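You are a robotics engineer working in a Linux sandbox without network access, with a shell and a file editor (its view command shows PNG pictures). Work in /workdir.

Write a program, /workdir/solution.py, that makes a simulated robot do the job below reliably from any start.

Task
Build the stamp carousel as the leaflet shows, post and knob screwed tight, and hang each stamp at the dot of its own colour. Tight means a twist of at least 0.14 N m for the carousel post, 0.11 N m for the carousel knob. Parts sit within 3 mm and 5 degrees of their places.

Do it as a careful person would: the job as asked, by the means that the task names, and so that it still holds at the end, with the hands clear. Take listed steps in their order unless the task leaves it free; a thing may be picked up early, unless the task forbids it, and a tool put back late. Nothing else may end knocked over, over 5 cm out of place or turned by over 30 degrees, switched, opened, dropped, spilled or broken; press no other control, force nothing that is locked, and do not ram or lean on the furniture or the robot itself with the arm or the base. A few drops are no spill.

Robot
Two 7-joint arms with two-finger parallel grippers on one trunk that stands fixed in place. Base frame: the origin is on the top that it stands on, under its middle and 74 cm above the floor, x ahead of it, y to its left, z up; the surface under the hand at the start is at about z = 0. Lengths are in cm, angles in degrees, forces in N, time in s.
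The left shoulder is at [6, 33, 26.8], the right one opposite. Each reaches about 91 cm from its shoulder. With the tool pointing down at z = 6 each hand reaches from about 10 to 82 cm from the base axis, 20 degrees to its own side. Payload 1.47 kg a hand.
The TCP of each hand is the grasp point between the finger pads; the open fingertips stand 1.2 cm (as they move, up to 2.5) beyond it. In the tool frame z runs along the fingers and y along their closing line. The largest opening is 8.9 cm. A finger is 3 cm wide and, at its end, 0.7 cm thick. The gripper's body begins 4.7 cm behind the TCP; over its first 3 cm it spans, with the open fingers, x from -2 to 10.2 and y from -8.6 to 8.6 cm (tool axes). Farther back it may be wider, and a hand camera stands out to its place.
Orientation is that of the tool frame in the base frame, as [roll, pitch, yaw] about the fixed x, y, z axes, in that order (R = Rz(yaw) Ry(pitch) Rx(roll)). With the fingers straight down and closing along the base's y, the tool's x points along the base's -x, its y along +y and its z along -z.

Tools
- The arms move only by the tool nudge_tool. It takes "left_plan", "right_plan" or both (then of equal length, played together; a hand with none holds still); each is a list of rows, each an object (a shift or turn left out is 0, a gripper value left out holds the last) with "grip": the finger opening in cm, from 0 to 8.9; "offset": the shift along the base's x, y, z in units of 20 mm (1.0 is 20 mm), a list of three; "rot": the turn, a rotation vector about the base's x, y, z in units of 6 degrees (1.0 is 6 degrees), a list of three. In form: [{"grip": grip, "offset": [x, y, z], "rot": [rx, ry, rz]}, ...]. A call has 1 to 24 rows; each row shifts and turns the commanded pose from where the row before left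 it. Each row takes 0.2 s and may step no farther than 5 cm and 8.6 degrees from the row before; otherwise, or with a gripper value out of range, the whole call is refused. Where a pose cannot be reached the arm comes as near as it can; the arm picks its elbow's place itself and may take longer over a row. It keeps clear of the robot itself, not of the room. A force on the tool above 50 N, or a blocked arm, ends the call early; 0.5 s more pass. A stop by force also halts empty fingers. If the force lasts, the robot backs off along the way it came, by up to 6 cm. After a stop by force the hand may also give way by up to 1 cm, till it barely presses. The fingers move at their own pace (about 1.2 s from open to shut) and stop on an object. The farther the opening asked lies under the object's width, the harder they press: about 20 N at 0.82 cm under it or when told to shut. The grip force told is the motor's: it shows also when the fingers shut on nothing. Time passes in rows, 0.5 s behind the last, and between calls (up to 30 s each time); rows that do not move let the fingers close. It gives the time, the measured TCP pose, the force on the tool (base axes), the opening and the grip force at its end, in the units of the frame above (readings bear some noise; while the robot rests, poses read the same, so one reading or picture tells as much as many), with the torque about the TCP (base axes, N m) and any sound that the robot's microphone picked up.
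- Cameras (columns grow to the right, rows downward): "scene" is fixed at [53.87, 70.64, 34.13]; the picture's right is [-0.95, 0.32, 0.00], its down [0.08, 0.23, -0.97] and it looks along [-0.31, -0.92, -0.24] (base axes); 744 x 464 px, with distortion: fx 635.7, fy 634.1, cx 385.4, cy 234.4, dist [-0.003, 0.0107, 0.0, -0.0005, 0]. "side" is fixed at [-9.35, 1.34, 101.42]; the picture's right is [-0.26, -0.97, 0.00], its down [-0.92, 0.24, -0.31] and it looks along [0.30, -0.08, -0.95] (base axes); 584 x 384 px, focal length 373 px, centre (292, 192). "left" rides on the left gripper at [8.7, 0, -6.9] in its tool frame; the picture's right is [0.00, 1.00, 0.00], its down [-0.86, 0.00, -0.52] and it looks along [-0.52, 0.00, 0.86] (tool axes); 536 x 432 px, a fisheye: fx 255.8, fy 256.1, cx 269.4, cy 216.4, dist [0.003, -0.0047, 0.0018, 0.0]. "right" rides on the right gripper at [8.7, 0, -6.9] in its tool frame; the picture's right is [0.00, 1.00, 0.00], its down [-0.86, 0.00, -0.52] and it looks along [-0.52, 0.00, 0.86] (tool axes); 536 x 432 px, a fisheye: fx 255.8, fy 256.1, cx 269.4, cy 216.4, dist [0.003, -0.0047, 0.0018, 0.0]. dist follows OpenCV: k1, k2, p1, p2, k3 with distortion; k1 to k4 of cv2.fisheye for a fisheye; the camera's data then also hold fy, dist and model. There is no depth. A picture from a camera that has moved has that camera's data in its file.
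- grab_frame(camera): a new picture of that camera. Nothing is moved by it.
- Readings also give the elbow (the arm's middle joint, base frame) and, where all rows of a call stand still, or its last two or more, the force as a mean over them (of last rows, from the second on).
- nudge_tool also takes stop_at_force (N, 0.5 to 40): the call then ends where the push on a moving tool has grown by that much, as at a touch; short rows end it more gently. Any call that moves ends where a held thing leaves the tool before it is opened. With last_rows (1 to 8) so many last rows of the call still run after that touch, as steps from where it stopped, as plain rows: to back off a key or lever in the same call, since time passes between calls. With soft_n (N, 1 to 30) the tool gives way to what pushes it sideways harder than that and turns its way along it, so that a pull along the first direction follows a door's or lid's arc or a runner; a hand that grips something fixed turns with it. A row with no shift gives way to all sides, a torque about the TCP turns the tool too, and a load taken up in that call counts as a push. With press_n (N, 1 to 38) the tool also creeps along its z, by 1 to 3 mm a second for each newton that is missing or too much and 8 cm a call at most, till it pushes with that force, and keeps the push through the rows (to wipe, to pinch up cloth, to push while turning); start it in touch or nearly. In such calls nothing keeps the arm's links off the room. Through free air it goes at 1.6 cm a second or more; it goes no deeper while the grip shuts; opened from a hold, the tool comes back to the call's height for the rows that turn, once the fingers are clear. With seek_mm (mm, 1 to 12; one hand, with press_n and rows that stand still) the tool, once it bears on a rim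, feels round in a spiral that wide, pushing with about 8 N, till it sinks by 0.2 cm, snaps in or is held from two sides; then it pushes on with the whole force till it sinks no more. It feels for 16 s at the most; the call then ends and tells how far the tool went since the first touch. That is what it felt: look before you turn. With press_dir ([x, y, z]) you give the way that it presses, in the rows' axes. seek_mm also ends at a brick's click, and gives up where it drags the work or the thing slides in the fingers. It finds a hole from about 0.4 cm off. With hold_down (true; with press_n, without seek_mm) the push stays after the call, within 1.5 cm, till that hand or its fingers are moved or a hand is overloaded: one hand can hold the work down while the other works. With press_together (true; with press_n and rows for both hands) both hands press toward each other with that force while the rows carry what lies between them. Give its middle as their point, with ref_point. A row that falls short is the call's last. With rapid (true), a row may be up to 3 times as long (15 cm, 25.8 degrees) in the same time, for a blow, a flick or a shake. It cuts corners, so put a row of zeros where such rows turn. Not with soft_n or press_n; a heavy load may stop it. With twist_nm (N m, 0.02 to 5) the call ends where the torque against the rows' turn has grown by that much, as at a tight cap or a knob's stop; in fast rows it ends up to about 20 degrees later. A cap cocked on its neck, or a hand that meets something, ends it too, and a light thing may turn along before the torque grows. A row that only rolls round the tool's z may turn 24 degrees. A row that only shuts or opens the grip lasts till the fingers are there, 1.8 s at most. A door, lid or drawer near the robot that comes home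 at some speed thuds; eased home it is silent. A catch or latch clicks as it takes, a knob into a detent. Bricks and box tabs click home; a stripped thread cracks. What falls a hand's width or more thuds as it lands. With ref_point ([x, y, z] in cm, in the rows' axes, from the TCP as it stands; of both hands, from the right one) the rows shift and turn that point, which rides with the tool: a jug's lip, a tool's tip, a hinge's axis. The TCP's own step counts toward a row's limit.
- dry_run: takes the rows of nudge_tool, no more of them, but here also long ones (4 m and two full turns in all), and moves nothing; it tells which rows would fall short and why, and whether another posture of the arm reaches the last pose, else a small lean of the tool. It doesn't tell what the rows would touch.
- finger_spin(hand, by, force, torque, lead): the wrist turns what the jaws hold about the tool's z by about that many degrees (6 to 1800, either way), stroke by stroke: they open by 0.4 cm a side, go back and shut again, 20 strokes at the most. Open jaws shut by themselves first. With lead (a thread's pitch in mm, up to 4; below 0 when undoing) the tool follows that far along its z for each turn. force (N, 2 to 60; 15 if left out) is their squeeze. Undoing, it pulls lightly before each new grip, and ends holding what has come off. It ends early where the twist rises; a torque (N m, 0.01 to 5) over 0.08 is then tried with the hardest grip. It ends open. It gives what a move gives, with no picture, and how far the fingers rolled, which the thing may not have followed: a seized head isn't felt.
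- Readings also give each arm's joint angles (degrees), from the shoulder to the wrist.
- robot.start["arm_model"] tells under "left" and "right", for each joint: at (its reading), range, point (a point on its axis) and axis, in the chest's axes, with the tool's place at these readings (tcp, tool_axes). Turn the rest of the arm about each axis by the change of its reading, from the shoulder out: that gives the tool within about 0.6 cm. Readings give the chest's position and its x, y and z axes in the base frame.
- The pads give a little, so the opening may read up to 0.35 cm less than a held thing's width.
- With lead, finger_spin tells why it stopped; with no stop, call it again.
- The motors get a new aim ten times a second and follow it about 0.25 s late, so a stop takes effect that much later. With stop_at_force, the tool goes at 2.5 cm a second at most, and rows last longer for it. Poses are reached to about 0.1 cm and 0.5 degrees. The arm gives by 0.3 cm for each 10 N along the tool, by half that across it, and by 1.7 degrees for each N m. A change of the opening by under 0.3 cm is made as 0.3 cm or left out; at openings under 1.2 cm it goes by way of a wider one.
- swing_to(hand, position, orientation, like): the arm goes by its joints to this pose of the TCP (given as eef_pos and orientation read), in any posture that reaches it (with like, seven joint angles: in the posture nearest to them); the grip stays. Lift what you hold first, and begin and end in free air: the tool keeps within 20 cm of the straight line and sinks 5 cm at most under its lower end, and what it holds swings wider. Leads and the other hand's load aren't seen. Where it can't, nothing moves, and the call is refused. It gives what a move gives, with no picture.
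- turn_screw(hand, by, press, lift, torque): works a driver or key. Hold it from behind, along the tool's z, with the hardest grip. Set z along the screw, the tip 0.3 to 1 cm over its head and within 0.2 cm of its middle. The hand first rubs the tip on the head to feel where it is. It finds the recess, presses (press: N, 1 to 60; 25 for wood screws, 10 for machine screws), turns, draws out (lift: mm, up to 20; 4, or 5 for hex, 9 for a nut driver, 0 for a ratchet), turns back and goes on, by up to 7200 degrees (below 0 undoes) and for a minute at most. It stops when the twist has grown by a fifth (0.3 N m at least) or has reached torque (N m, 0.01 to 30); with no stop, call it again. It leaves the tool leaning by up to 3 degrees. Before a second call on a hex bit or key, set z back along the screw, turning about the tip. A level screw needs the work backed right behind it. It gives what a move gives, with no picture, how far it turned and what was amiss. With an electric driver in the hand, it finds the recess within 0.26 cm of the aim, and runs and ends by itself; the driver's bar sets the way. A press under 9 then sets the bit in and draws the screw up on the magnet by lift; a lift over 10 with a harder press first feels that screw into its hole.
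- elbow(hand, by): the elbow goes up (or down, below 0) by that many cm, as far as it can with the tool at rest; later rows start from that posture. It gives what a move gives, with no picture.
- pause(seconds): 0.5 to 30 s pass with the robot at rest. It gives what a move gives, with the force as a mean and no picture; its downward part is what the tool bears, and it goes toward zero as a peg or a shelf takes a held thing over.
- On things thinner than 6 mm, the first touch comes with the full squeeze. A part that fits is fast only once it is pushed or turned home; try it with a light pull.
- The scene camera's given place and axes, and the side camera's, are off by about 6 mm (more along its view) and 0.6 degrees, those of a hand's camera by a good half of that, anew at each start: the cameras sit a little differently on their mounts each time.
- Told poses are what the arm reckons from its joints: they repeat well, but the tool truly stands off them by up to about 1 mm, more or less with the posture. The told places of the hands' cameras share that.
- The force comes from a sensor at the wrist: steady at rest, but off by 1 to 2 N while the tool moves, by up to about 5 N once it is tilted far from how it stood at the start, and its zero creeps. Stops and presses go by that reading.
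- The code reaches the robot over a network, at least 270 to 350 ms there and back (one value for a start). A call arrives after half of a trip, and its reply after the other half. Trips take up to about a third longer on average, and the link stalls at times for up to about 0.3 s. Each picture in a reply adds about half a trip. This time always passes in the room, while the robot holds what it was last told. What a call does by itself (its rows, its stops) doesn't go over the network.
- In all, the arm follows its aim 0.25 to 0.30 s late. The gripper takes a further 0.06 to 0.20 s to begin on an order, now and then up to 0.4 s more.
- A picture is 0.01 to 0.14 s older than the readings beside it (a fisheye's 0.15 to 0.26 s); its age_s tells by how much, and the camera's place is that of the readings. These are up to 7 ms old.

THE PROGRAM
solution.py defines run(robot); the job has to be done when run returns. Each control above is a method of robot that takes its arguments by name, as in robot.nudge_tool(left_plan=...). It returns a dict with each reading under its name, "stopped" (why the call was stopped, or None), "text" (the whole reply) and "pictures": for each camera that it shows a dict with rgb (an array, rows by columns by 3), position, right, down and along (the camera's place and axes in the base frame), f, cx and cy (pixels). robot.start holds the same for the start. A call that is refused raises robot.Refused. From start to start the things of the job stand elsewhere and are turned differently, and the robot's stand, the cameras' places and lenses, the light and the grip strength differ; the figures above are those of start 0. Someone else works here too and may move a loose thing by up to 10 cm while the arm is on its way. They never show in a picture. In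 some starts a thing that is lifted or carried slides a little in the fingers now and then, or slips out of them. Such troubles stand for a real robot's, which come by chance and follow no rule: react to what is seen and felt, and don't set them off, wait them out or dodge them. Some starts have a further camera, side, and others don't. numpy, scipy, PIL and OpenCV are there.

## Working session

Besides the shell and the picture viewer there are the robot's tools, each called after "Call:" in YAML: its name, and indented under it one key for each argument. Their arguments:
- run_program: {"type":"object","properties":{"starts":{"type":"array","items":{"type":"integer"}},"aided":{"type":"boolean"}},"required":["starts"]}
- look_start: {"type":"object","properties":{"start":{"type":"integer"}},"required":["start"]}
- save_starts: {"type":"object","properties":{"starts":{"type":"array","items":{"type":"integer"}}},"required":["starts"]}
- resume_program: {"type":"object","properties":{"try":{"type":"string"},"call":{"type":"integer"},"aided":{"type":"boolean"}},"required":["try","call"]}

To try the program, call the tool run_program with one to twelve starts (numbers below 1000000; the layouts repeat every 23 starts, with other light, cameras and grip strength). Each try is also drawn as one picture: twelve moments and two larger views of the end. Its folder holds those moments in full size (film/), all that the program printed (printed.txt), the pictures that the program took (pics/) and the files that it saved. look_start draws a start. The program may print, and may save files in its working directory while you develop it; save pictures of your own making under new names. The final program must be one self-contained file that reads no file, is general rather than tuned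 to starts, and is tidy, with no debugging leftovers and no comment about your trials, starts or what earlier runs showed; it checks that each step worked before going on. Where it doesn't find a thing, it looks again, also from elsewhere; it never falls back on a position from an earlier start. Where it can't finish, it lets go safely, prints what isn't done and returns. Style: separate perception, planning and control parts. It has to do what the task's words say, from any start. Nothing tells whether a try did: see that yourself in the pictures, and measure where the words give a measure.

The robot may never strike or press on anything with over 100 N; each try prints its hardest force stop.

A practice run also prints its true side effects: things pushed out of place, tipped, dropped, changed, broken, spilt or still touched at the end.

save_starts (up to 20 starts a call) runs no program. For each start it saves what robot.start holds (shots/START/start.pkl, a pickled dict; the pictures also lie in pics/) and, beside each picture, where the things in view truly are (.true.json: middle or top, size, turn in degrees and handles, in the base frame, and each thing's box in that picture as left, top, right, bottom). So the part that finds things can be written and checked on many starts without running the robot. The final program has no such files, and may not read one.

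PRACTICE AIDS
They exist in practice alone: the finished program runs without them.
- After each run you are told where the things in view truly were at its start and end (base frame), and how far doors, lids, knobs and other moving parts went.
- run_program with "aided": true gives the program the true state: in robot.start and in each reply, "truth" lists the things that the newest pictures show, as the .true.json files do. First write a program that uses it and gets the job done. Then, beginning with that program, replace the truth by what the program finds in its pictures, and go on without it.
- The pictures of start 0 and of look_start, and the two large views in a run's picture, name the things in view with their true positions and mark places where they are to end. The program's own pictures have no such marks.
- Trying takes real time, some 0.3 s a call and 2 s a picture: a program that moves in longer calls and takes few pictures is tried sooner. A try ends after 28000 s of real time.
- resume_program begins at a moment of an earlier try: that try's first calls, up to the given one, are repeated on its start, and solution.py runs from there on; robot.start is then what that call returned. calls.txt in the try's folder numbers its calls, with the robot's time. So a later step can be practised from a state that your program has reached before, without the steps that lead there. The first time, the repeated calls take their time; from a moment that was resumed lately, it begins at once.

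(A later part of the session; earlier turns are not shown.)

Call:
run_program:
  starts: [63,64,65,66,67,68,69,70,71,72]
  aided: true

```text
start 63: the program ran to its end; ended at 1349 s after 570 calls; force stops 0; side effects: none; picture: runs/042_start63/film.png
truly, at the start (base frame, cm): carousel foot middle [36.4, -16.1, 1.4], turned -97.0 degrees; spacer tube middle [51.0, -19.1, 4.3], turned 170.0 degrees; large fork disc middle [43.5, 2.6, 1.1], turned -87.0 degrees; black knob stamp middle [23.9, -0.4, 3.4], turned -98.0 degrees; yellow knob stamp middle [17.8, 10.7, 3.4], turned 3.0 degrees; blue knob stamp middle [40.9, -30.3, 3.4], turned -47.0 degrees; orange knob stamp middle [23.6, -10.1, 3.4], turned -132.0 degrees; white knob stamp middle [14.2, -42.4, 3.4], turned -117.0 degrees; green knob stamp middle [35.5, -30.1, 3.4], turned 100.0 degrees; purple knob stamp middle [20.3, -27.2, 3.4], turned -120.0 degrees; red knob stamp middle [26.3, 7.9, 3.4], turned -91.0 degrees; small fork disc middle [47.2, -44.0, 1.1], turned -10.0 degrees; pink knob stamp middle [29.0, -48.6, 3.1], turned 14.0 degrees; teal knob stamp middle [31.5, -1.3, 3.1], turned -115.0 degrees; brown knob stamp middle [23.8, -51.6, 3.1], turned 2.0 degrees; grey knob stamp middle [14.0, 1.1, 3.1], turned -124.0 degrees
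truly, at the end (base frame, cm): carousel foot middle [36.4, -16.1, 1.4], turned -97.0 degrees; spacer tube middle [36.4, -16.1, 12.9], turned 144.0 degrees; large fork disc middle [36.4, -16.1, 8.7], turned -92.0 degrees; black knob stamp middle [30.0, -16.0, 6.7], turned -92.0 degrees; yellow knob stamp middle [31.7, -20.5, 6.7], turned -48.0 degrees; blue knob stamp middle [36.2, -22.6, 6.7], turned -2.0 degrees; orange knob stamp middle [40.8, -20.9, 6.7], turned 44.0 degrees; white knob stamp middle [42.9, -16.4, 6.7], turned 87.0 degrees; green knob stamp middle [41.2, -11.8, 6.7], turned 134.0 degrees; purple knob stamp middle [36.7, -9.6, 6.7], turned -180.0 degrees; red knob stamp middle [32.0, -11.5, 6.7], turned -137.0 degrees; small fork disc middle [36.4, -16.1, 17.1], turned -91.0 degrees; pink knob stamp middle [32.0, -16.0, 15.4], turned -92.0 degrees; teal knob stamp middle [36.3, -20.6, 15.4], turned -2.0 degrees; brown knob stamp middle [40.9, -16.2, 15.4], turned 87.0 degrees; grey knob stamp middle [36.5, -11.7, 15.4], turned 178.0 degrees
Trying to hang the white stamp: the arm has no free way there.
Trying to hang the black stamp: the black stamp hangs off its place.
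Trying to hang the orange stamp: the orange stamp hangs off its place.
The carousel is built and all stamps hang.

start 64: the program ran to its end; ended at 1429 s after 608 calls; force stops 0; side effects: none; picture: runs/042_start64/film.png
truly, at the start (base frame, cm): carousel foot middle [30.3, -2.1, 1.4], turned -86.0 degrees; spacer tube middle [16.3, 8.9, 3.1], turned 79.0 degrees; large fork disc middle [37.7, 15.8, 1.1], turned -86.0 degrees; black knob stamp middle [25.1, 20.7, 3.4], turned -64.0 degrees; yellow knob stamp middle [6.2, 14.6, 3.4], turned -47.0 degrees; blue knob stamp middle [24.7, -16.6, 3.4], turned 8.0 degrees; orange knob stamp middle [21.0, 8.2, 3.4], turned 127.0 degrees; white knob stamp middle [21.5, -27.9, 3.4], turned -7.0 degrees; green knob stamp middle [31.1, -12.2, 3.4], turned 44.0 degrees; purple knob stamp middle [12.3, -9.2, 3.4], turned 142.0 degrees; red knob stamp middle [31.5, 27.4, 3.4], turned 174.0 degrees; small fork disc middle [49.0, -27.8, 1.1], turned 57.0 degrees; pink knob stamp middle [4.8, -13.7, 3.1], turned -60.0 degrees; teal knob stamp middle [26.3, 10.0, 3.1], turned 138.0 degrees; brown knob stamp middle [22.8, -22.8, 3.1], turned -116.0 degrees; grey knob stamp middle [9.7, 5.8, 3.1], turned -113.0 degrees
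truly, at the end (base frame, cm): carousel foot middle [30.3, -2.2, 1.4], turned -87.0 degrees; spacer tube middle [30.3, -2.2, 12.9], turned 59.0 degrees; large fork disc middle [30.3, -2.2, 8.7], turned -80.0 degrees; black knob stamp middle [24.0, -3.4, 6.7], turned -79.0 degrees; yellow knob stamp middle [26.6, -7.5, 6.7], turned -35.0 degrees; blue knob stamp middle [31.5, -8.6, 6.7], turned 10.0 degrees; orange knob stamp middle [35.7, -5.9, 6.7], turned 55.0 degrees; white knob stamp middle [36.8, -1.1, 6.7], turned 100.0 degrees; green knob stamp middle [34.0, 3.1, 6.7], turned 145.0 degrees; purple knob stamp middle [29.1, 4.2, 6.7], turned -170.0 degrees; red knob stamp middle [25.0, 1.4, 6.7], turned -124.0 degrees; small fork disc middle [30.3, -2.2, 17.1], turned -79.0 degrees; pink knob stamp middle [25.9, -3.2, 15.4], turned -79.0 degrees; teal knob stamp middle [31.3, -6.7, 15.4], turned 12.0 degrees; brown knob stamp middle [34.8, -1.3, 15.4], turned 101.0 degrees; grey knob stamp middle [29.5, 2.2, 15.4], turned -169.0 degrees
Trying to put the large disc on: the fingers did not find the large disc.
The carousel is built and all stamps hang.

start 65: the program ran to its end; ended at 1481 s after 633 calls; force stops 0; side effects: none; picture: runs/042_start65/film.png
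truly, at the start (base frame, cm): carousel foot middle [31.5, -24.8, 1.4], turned -83.0 degrees; spacer tube middle [49.9, -29.1, 3.1], turned -150.0 degrees; large fork disc middle [38.6, -3.9, 1.1], turned -85.0 degrees; black knob stamp middle [25.2, -7.2, 3.4], turned 93.0 degrees; yellow knob stamp middle [5.2, -9.1, 3.4], turned 33.0 degrees; blue knob stamp middle [33.0, -35.6, 3.4], turned 77.0 degrees; orange knob stamp middle [16.0, -29.2, 3.4], turned 138.0 degrees; white knob stamp middle [15.2, -45.7, 3.4], turned -143.0 degrees; green knob stamp middle [26.0, -48.1, 3.4], turned 124.0 degrees; purple knob stamp middle [27.5, -41.7, 3.4], turned -50.0 degrees; red knob stamp middle [11.1, -1.6, 3.4], turned -175.0 degrees; small fork disc middle [41.3, -47.0, 1.1], turned -5.0 degrees; pink knob stamp middle [21.1, -54.6, 3.1], turned 39.0 degrees; teal knob stamp middle [20.4, -17.2, 3.1], turned -59.0 degrees; brown knob stamp middle [39.1, -57.9, 3.1], turned -90.0 degrees; grey knob stamp middle [18.0, 1.1, 3.1], turned -162.0 degrees
truly, at the end (base frame, cm): carousel foot middle [31.5, -24.8, 1.4], turned -83.0 degrees; spacer tube middle [31.5, -24.8, 12.9], turned -131.0 degrees; large fork disc middle [31.5, -24.8, 8.7], turned -82.0 degrees; black knob stamp middle [25.1, -25.6, 6.7], turned -82.0 degrees; yellow knob stamp middle [27.7, -30.0, 6.7], turned -39.0 degrees; blue knob stamp middle [32.5, -31.3, 6.7], turned 8.0 degrees; orange knob stamp middle [36.7, -28.7, 6.7], turned 54.0 degrees; white knob stamp middle [37.9, -23.9, 6.7], turned 98.0 degrees; green knob stamp middle [35.4, -19.6, 6.7], turned 144.0 degrees; purple knob stamp middle [30.6, -18.3, 6.7], turned -172.0 degrees; red knob stamp middle [26.4, -21.0, 6.7],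 turned -126.0 degrees; small fork disc middle [31.5, -24.8, 17.1], turned -82.0 degrees; pink knob stamp middle [27.1, -25.3, 15.4], turned -82.0 degrees; teal knob stamp middle [32.2, -29.1, 15.4], turned 8.0 degrees; brown knob stamp middle [36.0, -24.1, 15.4], turned 99.0 degrees; grey knob stamp middle [30.9, -20.2, 15.4], turned -172.0 degrees
Trying to hang the black stamp: the part slipped out of the fingers.
Trying to hang the black stamp: the arm has no free way there.
Trying to hang the orange stamp: the arm has no free way there.
The carousel is built and all stamps hang.

start 66: the program ran to its end; ended at 1490 s after 600 calls; force stops 0; side effects: none; picture: runs/042_start66/film.png
truly, at the start (base frame, cm): carousel foot middle [33.7, -29.3, 1.4], turned -82.0 degrees; spacer tube middle [44.8, -27.9, 3.1], turned 72.0 degrees; large fork disc middle [41.1, -10.6, 1.1], turned -81.0 degrees; black knob stamp middle [28.0, -10.2, 3.4], turned -136.0 degrees; yellow knob stamp middle [10.4, -5.8, 3.4], turned 105.0 degrees; blue knob stamp middle [29.5, -41.7, 3.4], turned 170.0 degrees; orange knob stamp middle [19.9, -26.4, 3.4], turned 10.0 degrees; white knob stamp middle [19.9, -59.2, 3.4], turned 35.0 degrees; green knob stamp middle [30.6, -55.6, 3.4], turned 147.0 degrees; purple knob stamp middle [15.0, -47.8, 3.4], turned -72.0 degrees; red knob stamp middle [16.3, -5.3, 3.4], turned -3.0 degrees; small fork disc middle [46.6, -51.6, 1.1], turned -121.0 degrees; pink knob stamp middle [23.0, -42.6, 3.1], turned -119.0 degrees; teal knob stamp middle [27.2, -20.1, 3.1], turned -53.0 degrees; brown knob stamp middle [34.2, -61.3, 3.1], turned 4.0 degrees; grey knob stamp middle [4.4, -20.6, 3.1], turned 69.0 degrees
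truly, at the end (base frame, cm): carousel foot middle [33.7, -29.4, 1.4], turned -83.0 degrees; spacer tube middle [33.7, -29.4, 12.9], turned 26.0 degrees; large fork disc middle [33.7, -29.4, 8.7], turned -102.0 degrees; black knob stamp middle [27.4, -27.9, 6.7], turned -102.0 degrees; yellow knob stamp middle [28.3, -32.9, 6.7], turned -58.0 degrees; blue knob stamp middle [32.3, -35.7, 6.7], turned -12.0 degrees; orange knob stamp middle [37.2, -34.8, 6.7], turned 32.0 degrees; white knob stamp middle [40.0, -30.8, 6.7], turned 77.0 degrees; green knob stamp middle [39.1, -25.9, 6.7], turned 123.0 degrees; purple knob stamp middle [35.1, -23.1, 6.7], turned 167.0 degrees; red knob stamp middle [30.2, -24.0, 6.7], turned -147.0 degrees; small fork disc middle [33.7, -29.5, 17.1], turned -103.0 degrees; pink knob stamp middle [29.4, -28.4, 15.4], turned -101.0 degrees; teal knob stamp middle [32.7, -33.8, 15.4], turned -14.0 degrees; brown knob stamp middle [38.2, -30.5, 15.4], turned 75.0 degrees; grey knob stamp middle [34.6, -25.1, 15.4], turned 168.0 degrees
The carousel is built and all stamps hang.

start 67: the program ran to its end; ended at 1418 s after 591 calls; force stops 0; side effects: none; picture: runs/042_start67/film.png
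truly, at the start (base frame, cm): carousel foot middle [37.1, -41.3, 1.4], turned -81.0 degrees; spacer tube middle [24.9, -37.1, 3.1], turned -174.0 degrees; large fork disc middle [42.4, -22.8, 1.1], turned -73.0 degrees; black knob stamp middle [28.7, -18.6, 3.4], turned -114.0 degrees; yellow knob stamp middle [12.6, -6.2, 3.4], turned 116.0 degrees; blue knob stamp middle [24.8, -45.0, 3.4], turned 33.0 degrees; orange knob stamp middle [23.4, -28.5, 3.4], turned 67.0 degrees; white knob stamp middle [12.1, -60.8, 3.4], turned -139.0 degrees; green knob stamp middle [28.7, -50.8, 3.4], turned -79.0 degrees; purple knob stamp middle [14.1, -41.7, 3.4], turned 2.0 degrees; red knob stamp middle [37.4, -8.6, 3.4], turned 65.0 degrees; small fork disc middle [47.9, -61.5, 1.1], turned -88.0 degrees; pink knob stamp middle [28.0, -61.3, 3.1], turned -178.0 degrees; teal knob stamp middle [29.3, -30.2, 3.1], turned -77.0 degrees; brown knob stamp middle [36.4, -66.9, 3.1], turned 178.0 degrees; grey knob stamp middle [14.1, -22.7, 3.1], turned 101.0 degrees
truly, at the end (base frame, cm): carousel foot middle [37.1, -41.2, 1.4], turned -81.0 degrees; spacer tube middle [37.1, -41.2, 12.9], turned 166.0 degrees; large fork disc middle [37.1, -41.2, 8.7], turned -99.0 degrees; black knob stamp middle [30.7, -40.2, 6.7], turned -99.0 degrees; yellow knob stamp middle [31.8, -45.0, 6.7], turned -53.0 degrees; blue knob stamp middle [36.0, -47.7, 6.7], turned -9.0 degrees; orange knob stamp middle [40.9, -46.5, 6.7], turned 35.0 degrees; white knob stamp middle [43.5, -42.3, 6.7], turned 81.0 degrees; green knob stamp middle [42.5, -37.4, 6.7], turned 125.0 degrees; purple knob stamp middle [38.2, -34.9, 6.7], turned 170.0 degrees; red knob stamp middle [33.3, -36.1, 6.7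], turned -144.0 degrees; small fork disc middle [37.1, -41.2, 17.1], turned -99.0 degrees; pink knob stamp middle [32.7, -40.5, 15.4], turned -100.0 degrees; teal knob stamp middle [36.4, -45.6, 15.4], turned -9.0 degrees; brown knob stamp middle [41.7, -42.0, 15.4], turned 80.0 degrees; grey knob stamp middle [38.0, -36.7, 15.4], turned 171.0 degrees
Trying to hang the red stamp: the red stamp hangs off its place.
The carousel is built and all stamps hang.

start 68: the program ran to its end; ended at 1423 s after 612 calls; force stops 0; side effects: none; picture: runs/042_start68/film.png
truly, at the start (base frame, cm): carousel foot middle [31.1, -7.9, 1.4], turned -87.0 degrees; spacer tube middle [23.0, -35.5, 3.1], turned -128.0 degrees; large fork disc middle [38.2, 11.7, 1.1], turned -86.0 degrees; black knob stamp middle [25.8, 10.4, 3.4], turned -176.0 degrees; yellow knob stamp middle [14.3, 15.5, 3.4], turned -163.0 degrees; blue knob stamp middle [30.7, -20.3, 3.4], turned 166.0 degrees; orange knob stamp middle [19.5, 5.1, 3.4], turned -148.0 degrees; white knob stamp middle [29.0, -29.4, 3.4], turned -96.0 degrees; green knob stamp middle [30.6, -36.2, 3.4], turned 60.0 degrees; purple knob stamp middle [14.1, -20.3, 3.4], turned 58.0 degrees; red knob stamp middle [16.7, 21.3, 3.4], turned -89.0 degrees; small fork disc middle [41.1, -37.8, 1.1], turned 86.0 degrees; pink knob stamp middle [22.5, -30.2, 3.1], turned -164.0 degrees; teal knob stamp middle [26.7, 1.1, 3.1], turned -89.0 degrees; brown knob stamp middle [30.6, -41.7, 3.1], turned 0.0 degrees; grey knob stamp middle [20.7, 15.0, 3.1], turned -42.0 degrees
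truly, at the end (base frame, cm): carousel foot middle [31.1, -7.9, 1.4], turned -88.0 degrees; spacer tube middle [31.1, -7.9, 12.9], turned -178.0 degrees; large fork disc middle [31.1, -7.9, 8.7], turned -87.0 degrees; black knob stamp middle [24.5, -8.1, 6.7], turned -89.0 degrees; yellow knob stamp middle [26.7, -12.6, 6.7], turned -43.0 degrees; blue knob stamp middle [31.5, -14.3, 6.7], turned 1.0 degrees; orange knob stamp middle [35.9, -12.2, 6.7], turned 48.0 degrees; white knob stamp middle [37.6, -7.6, 6.7], turned 93.0 degrees; green knob stamp middle [35.6, -3.1, 6.7], turned 138.0 degrees; purple knob stamp middle [30.9, -1.3, 6.7], turned -177.0 degrees; red knob stamp middle [26.3, -3.6, 6.7], turned -132.0 degrees; small fork disc middle [31.1, -7.9, 17.1], turned -88.0 degrees; pink knob stamp middle [26.6, -8.0, 15.4], turned -87.0 degrees; teal knob stamp middle [31.2, -12.3, 15.4], turned 2.0 degrees; brown knob stamp middle [35.6, -7.7, 15.4], turned 94.0 degrees; grey knob stamp middle [31.0, -3.4, 15.4], turned -178.0 degrees
Trying to hang the orange stamp: the orange stamp hangs off its place.
Trying to hang the grey stamp: the grey stamp hangs off its place.
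The carousel is built and all stamps hang.

start 69: the program ran to its end; ended at 1380 s after 553 calls; force stops 0; side effects: none; picture: runs/042_start69/film.png
truly, at the start (base frame, cm): carousel foot middle [36.2, -13.7, 1.4], turned -167.0 degrees; spacer tube middle [50.0, -21.6, 3.1], turned 51.0 degrees; large fork disc middle [42.9, 8.7, 1.1], turned -83.0 degrees; black knob stamp middle [30.0, 7.7, 3.4], turned 59.0 degrees; yellow knob stamp middle [15.8, 18.9, 3.4], turned -64.0 degrees; blue knob stamp middle [35.1, -25.2, 3.4], turned -2.0 degrees; orange knob stamp middle [21.8, 1.6, 3.4], turned -119.0 degrees; white knob stamp middle [20.0, -36.1, 3.4], turned -61.0 degrees; green knob stamp middle [41.0, -28.3, 3.4], turned -12.0 degrees; purple knob stamp middle [21.3, -21.3, 3.4], turned -135.0 degrees; red knob stamp middle [29.3, 16.4, 3.4], turned 70.0 degrees; small fork disc middle [43.5, -39.8, 1.1], turned -89.0 degrees; pink knob stamp middle [27.0, -35.1, 3.1], turned 7.0 degrees; teal knob stamp middle [19.0, -4.3, 3.1], turned 63.0 degrees; brown knob stamp middle [27.7, -40.1, 3.1], turned -174.0 degrees; grey knob stamp middle [8.2, 1.1, 3.1], turned -20.0 degrees
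truly, at the end (base frame, cm): carousel foot middle [36.1, -13.7, 1.4], turned -167.0 degrees; spacer tube middle [36.1, -13.7, 12.9], turned 32.0 degrees; large fork disc middle [36.1, -13.7, 8.7], turned -45.0 degrees; black knob stamp middle [31.4, -18.3, 6.7], turned -45.0 degrees; yellow knob stamp middle [36.0, -20.1, 6.7], turned -1.0 degrees; blue knob stamp middle [40.6, -18.4, 6.7], turned 42.0 degrees; orange knob stamp middle [42.5, -13.7, 6.7], turned 90.0 degrees; white knob stamp middle [40.7, -9.0, 6.7], turned 136.0 degrees; green knob stamp middle [36.0, -7.3, 6.7], turned 179.0 degrees; purple knob stamp middle [31.5, -9.1, 6.7], turned -136.0 degrees; red knob stamp middle [29.6, -13.7, 6.7], turned -92.0 degrees; small fork disc middle [36.1, -13.7, 17.1], turned -44.0 degrees; pink knob stamp middle [32.9, -16.9, 15.4], turned -46.0 degrees; teal knob stamp middle [39.3, -17.0, 15.4], turned 46.0 degrees; brown knob stamp middle [39.4, -10.4, 15.4], turned 135.0 degrees; grey knob stamp middle [33.0, -10.6, 15.4], turned -135.0 degrees
Trying to hang the grey stamp: the arm has no free way there.
The carousel is built and all stamps hang.

start 70: the program ran to its end; ended at 1385 s after 610 calls; force stops 0; side effects: none; picture: runs/042_start70/film.png
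truly, at the start (base frame, cm): carousel foot middle [31.1, -3.7, 1.4], turned -89.0 degrees; spacer tube middle [43.9, -8.7, 3.1], turned 58.0 degrees; large fork disc middle [40.5, 18.1, 1.1], turned -93.0 degrees; black knob stamp middle [27.9, 16.6, 3.4], turned -80.0 degrees; yellow knob stamp middle [16.9, 21.1, 3.4], turned 117.0 degrees; blue knob stamp middle [23.1, -15.9, 3.4], turned -93.0 degrees; orange knob stamp middle [14.7, -3.5, 3.4], turned -25.0 degrees; white knob stamp middle [6.5, -22.9, 3.4], turned 131.0 degrees; green knob stamp middle [29.0, -14.3, 3.4], turned -79.0 degrees; purple knob stamp middle [15.1, -10.8, 3.4], turned -44.0 degrees; red knob stamp middle [22.6, 24.9, 3.4], turned 76.0 degrees; small fork disc middle [44.6, -22.7, 1.1], turned 94.0 degrees; pink knob stamp middle [32.8, -20.5, 3.1], turned 123.0 degrees; teal knob stamp middle [17.6, 4.1, 3.1], turned -54.0 degrees; brown knob stamp middle [21.8, -29.2, 3.1], turned -129.0 degrees; grey knob stamp middle [9.7, 9.7, 3.1], turned -51.0 degrees
truly, at the end (base frame, cm): carousel foot middle [31.0, -3.6, 1.4], turned -92.0 degrees; spacer tube middle [31.0, -3.7, 12.9], turned 32.0 degrees; large fork disc middle [31.0, -3.6, 8.7], turned -119.0 degrees; black knob stamp middle [25.3, -0.4, 6.7], turned -117.0 degrees; yellow knob stamp middle [24.6, -5.3, 6.7], turned -76.0 degrees; blue knob stamp middle [27.7, -9.2, 6.7], turned -30.0 degrees; orange knob stamp middle [32.7, -9.8, 6.7], turned 17.0 degrees; white knob stamp middle [36.6, -6.8, 6.7], turned 61.0 degrees; green knob stamp middle [37.2, -1.8, 6.7], turned 103.0 degrees; purple knob stamp middle [34.1, 2.1, 6.7], turned 151.0 degrees; red knob stamp middle [29.2, 2.6, 6.7], turned -164.0 degrees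; small fork disc middle [31.0, -3.7, 17.1], turned -120.0 degrees; pink knob stamp middle [27.2, -1.4, 15.4], turned -121.0 degrees; teal knob stamp middle [28.9, -7.5, 15.4], turned -32.0 degrees; brown knob stamp middle [34.9, -6.0, 15.4], turned 59.0 degrees; grey knob stamp middle [33.3, 0.2, 15.4], turned 149.0 degrees
Trying to hang the white stamp: the white stamp hangs off its place.
The carousel is built and all stamps hang.

start 71: the program ran to its end; ended at 1352 s after 562 calls; force stops 0; side effects: none; picture: runs/042_start71/film.png
truly, at the start (base frame, cm): carousel foot middle [32.8, -4.4, 1.4], turned -90.0 degrees; spacer tube middle [14.2, -14.6, 3.1], turned 59.0 degrees; large fork disc middle [40.4, 12.7, 1.1], turned -93.0 degrees; black knob stamp middle [25.2, 15.8, 3.4], turned 174.0 degrees; yellow knob stamp middle [18.9, 18.3, 3.4], turned -107.0 degrees; blue knob stamp middle [27.5, -17.7, 3.4], turned 95.0 degrees; orange knob stamp middle [8.9, 10.4, 3.4], turned -27.0 degrees; white knob stamp middle [25.5, -36.7, 3.4], turned 162.0 degrees; green knob stamp middle [19.8, -11.9, 3.4], turned -61.0 degrees; purple knob stamp middle [6.4, -13.9, 3.4], turned -131.0 degrees; red knob stamp middle [25.3, 22.7, 3.4], turned -116.0 degrees; small fork disc middle [38.8, -21.9, 1.1], turned -92.0 degrees; pink knob stamp middle [18.7, -25.4, 3.1], turned -69.0 degrees; teal knob stamp middle [27.1, 9.6, 3.1], turned -121.0 degrees; brown knob stamp middle [33.9, -33.5, 3.1], turned -78.0 degrees; grey knob stamp middle [5.2, 16.1, 3.1], turned -159.0 degrees
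truly, at the end (base frame, cm): carousel foot middle [32.8, -4.1, 1.4], turned -94.0 degrees; spacer tube middle [32.8, -4.0, 12.9], turned 93.0 degrees; large fork disc middle [32.8, -4.0, 8.7], turned -101.0 degrees; black knob stamp middle [26.3, -2.8, 6.7], turned -101.0 degrees; yellow knob stamp middle [27.5, -7.7, 6.7], turned -54.0 degrees; blue knob stamp middle [31.6, -10.4, 6.7], turned -11.0 degrees; orange knob stamp middle [36.5, -9.3, 6.7], turned 35.0 degrees; white knob stamp middle [39.2, -5.2, 6.7], turned 81.0 degrees; green knob stamp middle [38.2, -0.3, 6.7], turned 125.0 degrees; purple knob stamp middle [34.0, 2.3, 6.7], turned 168.0 degrees; red knob stamp middle [29.1, 1.4, 6.7], turned -146.0 degrees; small fork disc middle [32.8, -4.0, 17.1], turned -101.0 degrees; pink knob stamp middle [28.3, -3.1, 15.4], turned -104.0 degrees; teal knob stamp middle [31.8, -8.4, 15.4], turned -14.0 degrees; brown knob stamp middle [37.2, -4.9, 15.4], turned 77.0 degrees; grey knob stamp middle [33.7, 0.5, 15.4], turned 168.0 degrees
The carousel is built and all stamps hang.

start 72: the program ran to its end; ended at 3060 s after 1423 calls; force stops 0; side effects: none; picture: runs/042_start72/film.png
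truly, at the start (base frame, cm): carousel foot middle [33.7, -24.8, 1.4], turned -95.0 degrees; spacer tube middle [45.3, -28.1, 4.3], turned -122.0 degrees; large fork disc middle [43.4, -5.6, 1.1], turned -91.0 degrees; black knob stamp middle [26.1, -4.4, 3.4], turned -16.0 degrees; yellow knob stamp middle [14.4, 3.9, 3.4], turned 28.0 degrees; blue knob stamp middle [28.8, -35.9, 3.4], turned -87.0 degrees; orange knob stamp middle [17.3, -18.9, 3.4], turned 129.0 degrees; green knob stamp middle [21.2, -42.9, 3.4], turned -76.0 degrees; purple knob stamp middle [21.1, -35.4, 3.4], turned 32.0 degrees; red knob stamp middle [23.7, 5.3, 3.4], turned 114.0 degrees; small fork disc middle [44.3, -42.2, 1.1], turned -111.0 degrees; pink knob stamp middle [24.1, -54.0, 3.1], turned 72.0 degrees; teal knob stamp middle [26.7, -14.1, 3.1], turned -103.0 degrees; brown knob stamp middle [29.0, -43.3, 3.1], turned 55.0 degrees; grey knob stamp middle [8.6, -20.7, 3.1], turned 148.0 degrees; carousel post middle [47.8, -23.7, 9.9], turned 82.0 degrees
truly, at the end (base frame, cm): carousel foot middle [33.6, -24.8, 1.4], turned -95.0 degrees; spacer tube middle [33.6, -24.8, 12.9], turned -154.0 degrees; large fork disc middle [33.6, -24.8, 8.7], turned -127.0 degrees; black knob stamp middle [28.5, -20.9, 6.7], turned -127.0 degrees; yellow knob stamp middle [27.2, -25.7, 6.7], turned -82.0 degrees; blue knob stamp middle [29.7, -29.9, 6.7], turned -37.0 degrees; orange knob stamp middle [34.5, -31.3, 6.7], turned 6.0 degrees; white knob stamp middle [38.8, -28.6, 6.7], turned 53.0 degrees; green knob stamp middle [40.0, -23.9, 6.7], turned 97.0 degrees; purple knob stamp middle [37.5, -19.6, 6.7], turned 143.0 degrees; red knob stamp middle [32.7, -18.3, 6.7], turned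 -173.0 degrees; small fork disc middle [33.6, -24.8, 17.1], turned -127.0 degrees; pink knob stamp middle [29.9, -22.0, 15.4], turned -127.0 degrees; teal knob stamp middle [30.9, -28.3, 15.4], turned -37.0 degrees; brown knob stamp middle [37.2, -27.5, 15.4], turned 53.0 degrees; grey knob stamp middle [36.4, -21.2, 15.4], turned 142.0 degrees
Trying to put the knob on: the fingers met something on their way to the knob.
Trying to hang the teal stamp: the carousel is no longer in its place.
Trying to hang the teal stamp: the part slipped out of the fingers.
solution.py:1983: UserWarning: Gimbal lock detected. Setting third angle to zero since it is not possible to uniquely determine all angles.
  if way and all(self.arm.swing(stop) for stop in way):
Trying to hang the teal stamp: the arm has no free way there.
Trying to hang the brown stamp: the brown stamp hangs off its place.
The carousel is built and all stamps hang.
```

```bash
cd /workdir/dev && python3 judge.py 42; cd ..; grep -c REFUSED runs/042*/trace.txt | grep -v ":0"
```

```text
042_start63 0.16 black 2 purpl discs 1 wrench ['0.198'] ['rss 405'] spins [(513, 'ked for'), (349, 'ked for')] set()
042_start64 0.16 teal  1 red s discs 1 wrench ['0.163', '0.165', '0.151', '0.171', '0.292'] ['rss 410'] spins [(545, 'ked for'), (355, 'ked for')] set()
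042_start65 0.17 teal  2 yello discs 0 wrench ['0.123', '0.164', '0.273'] ['rss 436'] spins [(501, 'ked for'), (348, 'ked for')] set()
042_start66 0.16 black 2 pink  discs -1 wrench ['0.137', '0.142', '0.239'] ['rss 405'] spins [(519, 'ked for'), (740, ''), (516, ''), (638, ''), (239, 'ked for')] set()
042_start67 0.20 grey  1 yello discs 0 wrench ['0.181', '0.039', '0.067', '0.225'] ['rss 405'] spins [(499, 'ked for'), (346, 'ked for')] set()
042_start68 0.18 black 2 blue  discs -1 wrench ['0.182', '0.205'] ['rss 405'] spins [(512, 'ked for'), (356, 'ked for')] set()
042_start69 0.19 brown 3 blue  discs 1 wrench ['0.128', '0.194'] ['rss 404'] spins [(620, ''), (797, 'ked for'), (383, 'ked for')] set()
042_start70 0.18 teal  3 green discs -1 wrench ['0.151', '0.278'] ['rss 409'] spins [(522, 'ked for'), (352, 'ked for')] set()
042_start71 0.14 teal  3 teal  discs 0 wrench ['0.137', '0.216'] ['rss 405'] spins [(708, 'ked for'), (370, 'ked for')] set()
042_start72 0.14 pink  2 orang discs 0 wrench ['0.128', '0.280'] ['rss 457'] spins [(524, 'ked for'), (374, 'ked for')] set()
runs/042_start65/trace.txt:1
runs/042_start66/trace.txt:1
runs/042_start72/trace.txt:2
```

```bash
cd /workdir && ls && wc -l src/* && cat dev/tr.sh && dev/tr.sh 42 72 "hang the teal" 120 200
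```

```text
dev
pics
runs
shots
solution.py
src
start0
v
   104 src/00_head.py
   124 src/08_solids.py
   202 src/10_kit.py
    75 src/12_robot.py
    90 src/20_camera.py
    78 src/22_room.py
   122 src/24_fit.py
    23 src/26_calib.py
   313 src/28_find.py
   151 src/30_bench.py
    85 src/50_kin.py
   218 src/52_world.py
   176 src/54_grasp.py
   140 src/60_arm.py
   158 src/62_hand.py
   455 src/70_job.py
  2514 total
#!/bin/bash
# tr.sh run start from-pattern [lines]
f=$(ls -d /workdir/runs/$(printf %03d $1)_start$2)/trace.txt
sed -n "/$3/,\$p" $f | sed 's/ heard None//; s/{"right joints allow.*//; s/ stamp//; s/  */ /g; s/ lab 0.00//; s/stopped (right hand): //' | cut -c1-${5:-170} | head -${4:-60}
[496] ===== hang the teal cpu 126 clock 1211.5
[500] refit teal True d [0.08 0.03 0. ] yaw -0.1 tilt 0.0 sup 0.65 paint 0.88 lab 0.43
[505] refit teal True d [-0.14 -0.05 0. ] yaw -0.4 tilt 0.0 sup 0.68 paint 0.96 lab 0.79
[505] take teal [ 26.65 -14.15 0. ] y167.3 t0.0 side 180 lean 0 w 2.2 exit 1
[513] inhand teal d [-0. 0.01 -0.02] [ 0.08 -0.74 -0.19] sup 0.68
[513] refit small disc False d [0. 0. 0.] yaw 0.0 tilt 0.0 sup 0.65 paint 0.39
[516] inhand teal d [ 0. -0.02 0.03] [0.19 0.15 0.28] sup 0.67
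[517] refit small disc False d [0. 0. 0.] yaw 0.0 tilt 0.0 sup 0.65 paint 0.37
[517] PRINT Trying to hang the teal: the carousel is no longer in its place.
[521] inhand teal d [0. 0.02 0. ] [-0.05 0.26 1.26] sup 0.63
[524] inhand teal d [ 0. 0.02 -0.04] [ 0.02 0.03 -0.9 ] sup 0.60
[527] inhand teal d [-0. -0. 0.01] [ 0.09 -0.25 -0.35] sup 0.70
[528] ~ swing_to the held thing left the tool; the commanded pose heard thud [28.06, -7.76, 26.61] [0.6, 0.1, -1.0] {}
[528] PRINT Trying to hang the teal: the part slipped out of the fingers.
[555] stock: missing [] lying ['teal'] changed [('teal stamp', '[29.64 -6.81 0.95] y-141.1 t88.0')] leaflet 53.0
[560] refit teal True d [ 0.05 0.11 -0. ] yaw -0.2 tilt 88.0 sup 0.64 paint 0.62 lab 3.26
[560] take teal [29.69 -6.7 0.95] y-141.3 t88.0 side 0 lean -90 w 3.0 exit 1
[570] inhand teal d [-0.08 0.01 0. ] [ 0.11 2.45 -0.05] sup 0.65
[570] refit small disc False d [0. 0. 0.] yaw 0.0 tilt 1.6 sup 0.63 paint 0.19
[573] inhand teal d [-0.04 -0.02 0. ] [ 0.26 -0.1 0.1 ] sup 0.67
[574] refit small disc False d [0. 0. 0.] yaw 0.0 tilt 1.6 sup 0.63 paint 0.17
[574] PRINT Trying to hang the teal: the carousel is no longer in its place.
[578] inhand teal d [ 0.1 0.03 -0. ] [ 0.34 1.67 -0.16] sup 0.72
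[581] inhand teal d [0.02 0.02 0. ] [-1.24 0.43 -0.01] sup 0.76
[584] inhand teal d [-0.05 -0.04 0. ] [0.38 0.12 0.13] sup 0.71
[587] inhand teal d [-0.03 0.03 0. ] [-0.6 -0.25 -0.07] sup 0.63
[590] inhand teal d [ 0. -0.01 -0. ] [ 1.52 -1.05 -0.08] sup 0.68
[593] inhand teal d [ 0.01 -0.01 0. ] [-0.91 2.93 0.06] sup 0.70
[596] inhand teal d [ 0.04 0.01 -0. ] [ 0.59 1.46 -0.11] sup 0.79
[599] inhand teal d [ 0.02 -0.01 -0. ] [-0.36 1.66 0.11] sup 0.72
[602] inhand teal d [ 0. -0. -0.] [-1.26 0.68 0.23] sup 0.76
[602] stock: missing ['teal'] lying [] changed [] leaflet 53.0
[606] inhand teal d [-0.05 0.02 0.01] [ 0.73 0.24 -0.2 ] sup 0.74
[608] ~ nudge_tool stopped in row 21 (right hand): the force on the tool changed by as mu [32.16, -0.39, 2.97] [0.3, 0.2, -0.7] {}
[608] release teal off [ 0.11 -0.06 0.19] F [ 0.3 0.2 -0.7]
[609] PRINT Trying to hang the teal: the arm has no free way there.
[613] refit teal True d [ 0.1 -0.11 -0. ] yaw -0.2 tilt 88.0 sup 0.65 paint 0.64 lab 3.66
[613] take teal [31.95 -0.21 0.95] y134.8 t88.0 side 0 lean -90 w 3.0 exit 1
[623] inhand teal d [-0.18 -0.01 0. ] [-0.07 2.21 0.12] sup 0.67
[623] refit small disc False d [0. 0. 0.] yaw 0.0 tilt 1.1 sup 0.62 paint 0.19
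[626] inhand teal d [-0.03 0.01 0. ] [ 0.42 -0.02 -0.01] sup 0.66
[627] refit small disc False d [0. 0. 0.] yaw 0.0 tilt 1.1 sup 0.62 paint 0.17
[627] PRINT Trying to hang the teal: the carousel is no longer in its place.
[631] inhand teal d [ 0.07 0.02 -0. ] [-0.29 1.25 -0.06] sup 0.73
[634] inhand teal d [ 0.01 0.01 -0. ] [-0.12 0.3 -0.08] sup 0.77
[637] inhand teal d [ 0.02 0.01 -0. ] [-0.44 -0.1 0.01] sup 0.75
[640] inhand teal d [-0.13 0.02 0.01] [-0.32 -0.41 -0.02] sup 0.66
[643] inhand teal d [ 0.11 0. -0.01] [ 1.83 -1.14 -0.12] sup 0.64
[646] inhand teal d [-0.01 -0.02 0. ] [-0.9 0.14 0.15] sup 0.67
[649] inhand teal d [-0.04 0.01 0. ] [-0.44 1.33 -0.04] sup 0.72
[652] inhand teal d [ 0.1 -0.01 -0.01] [ 1.27 -0.18 -0.02] sup 0.75
[655] inhand teal d [-0.07 0.01 0. ] [-2.03 0.53 0.13] sup 0.77
[655] stock: missing ['teal'] lying [] changed [] leaflet 53.0
[660] inhand teal d [-0.05 -0.02 0.01] [1.17 1.1 0.05] sup 0.61
[660] refit small disc False d [0. 0. 0.] yaw 0.0 tilt 1.6 sup 0.62 paint 0.21
[663] inhand teal d [ 0.03 -0. -0. ] [0.17 0.18 0. ] sup 0.68
[664] refit small disc False d [0. 0. 0.] yaw 0.0 tilt 1.6 sup 0.62 paint 0.16
[664] PRINT Trying to hang the teal: the carousel is no longer in its place.
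[668] inhand teal d [-0. 0.02 -0. ] [-0.05 -1.66 -0.1 ] sup 0.70
[671] inhand teal d [ 0.05 0.02 -0. ] [ 0.19 3.43 -0.07] sup 0.74
[674] inhand teal d [-0.01 -0.02 0. ] [ 0.16 -0.04 0.06] sup 0.79
[677] inhand teal d [-0.06 0.02 0.01] [-0.75 2.67 0.03] sup 0.70
[680] inhand teal d [ 0.03 -0.01 -0.01] [ 0.07 -0.68 0.02] sup 0.62
[683] inhand teal d [ 0. -0.01 -0. ] [-0.22 0.41 0.08] sup 0.66
[686] inhand teal d [ 0. 0.01 -0. ] [ 0.3 0.97 -0.09] sup 0.75
[689] inhand teal d [ 0.06 -0.01 -0.01] [-0.4 -0.09 0.14] sup 0.77
[692] inhand teal d [-0.01 -0.01 0. ] [ 1.28 4.09 -0.23] sup 0.51
[692] stock: missing ['teal'] lying [] changed [] leaflet 53.0
[697] inhand teal d [ 0.04 -0.01 -0.01] [-0.47 2.7 0.11] sup 0.84
[699] ~ nudge_tool stopped in row 19 (right hand): the force on the tool changed by as mu [29.86, -0.2, 2.91] [0.2, 0.4, -0.9] {}
[699] release teal off [-0.04 0. 0.19] F [ 0.2 0.4 -0.9]
[704] refit teal True d [ 0.09 -0.13 -0. ] yaw 0.2 tilt 88.0 sup 0.67 paint 0.63 lab 4.06
[704] take teal [29.94 -0.23 0.95] y135.2 t88.0 side 0 lean -90 w 3.0 exit 1
[714] inhand teal d [-0.14 0.01 0. ] [ 1.6 2.11 -0.11] sup 0.66
[714] refit small disc False d [0. 0. 0.] yaw 0.0 tilt 1.5 sup 0.61 paint 0.18
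[717] inhand teal d [ 0. 0. -0.] [-1.52 -0.06 0.06] sup 0.64
[718] refit small disc False d [0. 0. 0.] yaw 0.0 tilt 1.5 sup 0.61 paint 0.15
[718] PRINT Trying to hang the teal: the carousel is no longer in its place.
[722] inhand teal d [ 0.01 -0. -0. ] [ 0.9 -1.64 -0. ] sup 0.66
[725] inhand teal d [ 0.21 0.03 -0. ] [ 6.01 2.83 -0.16] sup 0.63
[728] inhand teal d [-0.22 0. 0.02] [-6.55 1.83 0.47] sup 0.74
[731] inhand teal d [-0.04 0. 0. ] [-1.23 0.1 0.14] sup 0.65
[734] inhand teal d [ 0.04 0.01 -0. ] [ 1.26 -1.61 -0.11] sup 0.68
[737] inhand teal d [ 0. 0. -0.] [-0.43 0.1 0.05] sup 0.69
[740] inhand teal d [ 0. -0. 0.] [ 0.47 1.64 -0.05] sup 0.74
[743] inhand teal d [ 0.02 -0.02 -0. ] [ 0.15 -0.75 0.07] sup 0.75
[746] inhand teal d [-0.03 0.03 0. ] [-0.92 0.87 -0.04] sup 0.75
[746] stock: missing ['teal'] lying [] changed [] leaflet 53.0
[751] inhand teal d [-0. -0.01 0. ] [ 0.54 1.07 -0.05] sup 0.61
[751] refit small disc False d [0. 0. 0.] yaw 0.0 tilt 1.4 sup 0.63 paint 0.21
[754] inhand teal d [-0. -0.03 0. ] [0.36 0.2 0.12] sup 0.67
[755] refit small disc False d [0. 0. 0.] yaw 0.0 tilt 1.4 sup 0.63 paint 0.16
[755] PRINT Trying to hang the teal: the carousel is no longer in its place.
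[755] ===== hang the grey cpu 227 clock 1744.6
[759] inhand teal d [ 0.01 0.02 -0. ] [-0.65 2.89 -0.01] sup 0.78
[762] inhand teal d [ 0.1 0.01 -0.02] [-0.91 0.09 0.13] sup 0.78
[765] inhand teal d [-0.02 -0. 0. ] [ 1.43 0.16 -0.22] sup 0.78
[768] inhand teal d [-0.12 -0. 0.02] [-0.65 -0.36 0.12] sup 0.71
[771] inhand teal d [ 0.12 0. -0.02] [-2.59 -1.45 0.45] sup 0.59
[774] inhand teal d [-0.09 -0.01 0.01] [ 3.08 0.66 -0.4 ] sup 0.68
[777] inhand teal d [-0.07 0.01 0.01] [-0.05 1.11 -0.05] sup 0.76
[780] inhand teal d [ 0.16 0. -0.03] [-0.55 -0.09 0.08] sup 0.75
[783] inhand teal d [-0.01 0.02 0. ] [-0.74 0.04 0.06] sup 0.75
[783] stock: missing ['teal'] lying [] changed [] leaflet 53.0
[788] inhand teal d [-0.05 -0.01 0.01] [ 0.83 0.21 -0.1 ] sup 0.78
[790] ~ nudge_tool stopped in row 20 (right hand): the force on the tool changed by as mu [32.08, -0.35, 2.91] [0.2, 0.6, -0.6] {}
[790] release teal off [ 0.07 -0.03 0.14] F [ 0.2 0.6 -0.6]
[796] refit grey True d [-0.03 -0.17 -0. ] yaw -1.0 tilt 0.0 sup 0.72 paint 0.96 lab 4.72
[796] take grey [ 8.46 -20.94 0. ] y56.8 t0.0 side 0 lean -40 w 2.2 exit 1
[804] inhand grey d [-0.03 0.03 -0.03] [0.44 0.16 0.79] sup 0.61
[804] refit small disc True d [ 0.04 0.01 -0.05] yaw 2.4 tilt 1.1 sup 0.58 paint 0.67
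[808] release grey off [-0.05 -0.02 -0.04] F [-0.2 0.5 -0.8]
[812] refit small disc True d [-0.03 -0.06 0.01] yaw -1.3 tilt 0.5 sup 0.57 paint 0.98
[812] mounted grey True rel [ 0.13 -0.08 0.02] [-0.25 -0.89 0.65] sup 0.61 paint 0.98
[812] ===== hang the brown cpu 240 clock 1859.5
[816] refit brown True d [ 0.11 0.02 -0. ] yaw 1.2 tilt 0.0 sup 0.68 paint 0.90 lab 1.67
[816] take brown [ 29. -43.33 0. ] y-35.2 t0.0 side 180 lean 0 w 2.2 exit 1
[824] inhand brown d [ 0. 0. -0.01] [ 0.14 -0.4 -0.56] sup 0.69
[824] refit small disc True d [ 0.03 0.07 -0.04] yaw -0.3 tilt 0.3 sup 0.65 paint 0.63
[828] release brown off [-0.07 -0.01 -0.03] F [ 0.3 0.5 -0.4]
```

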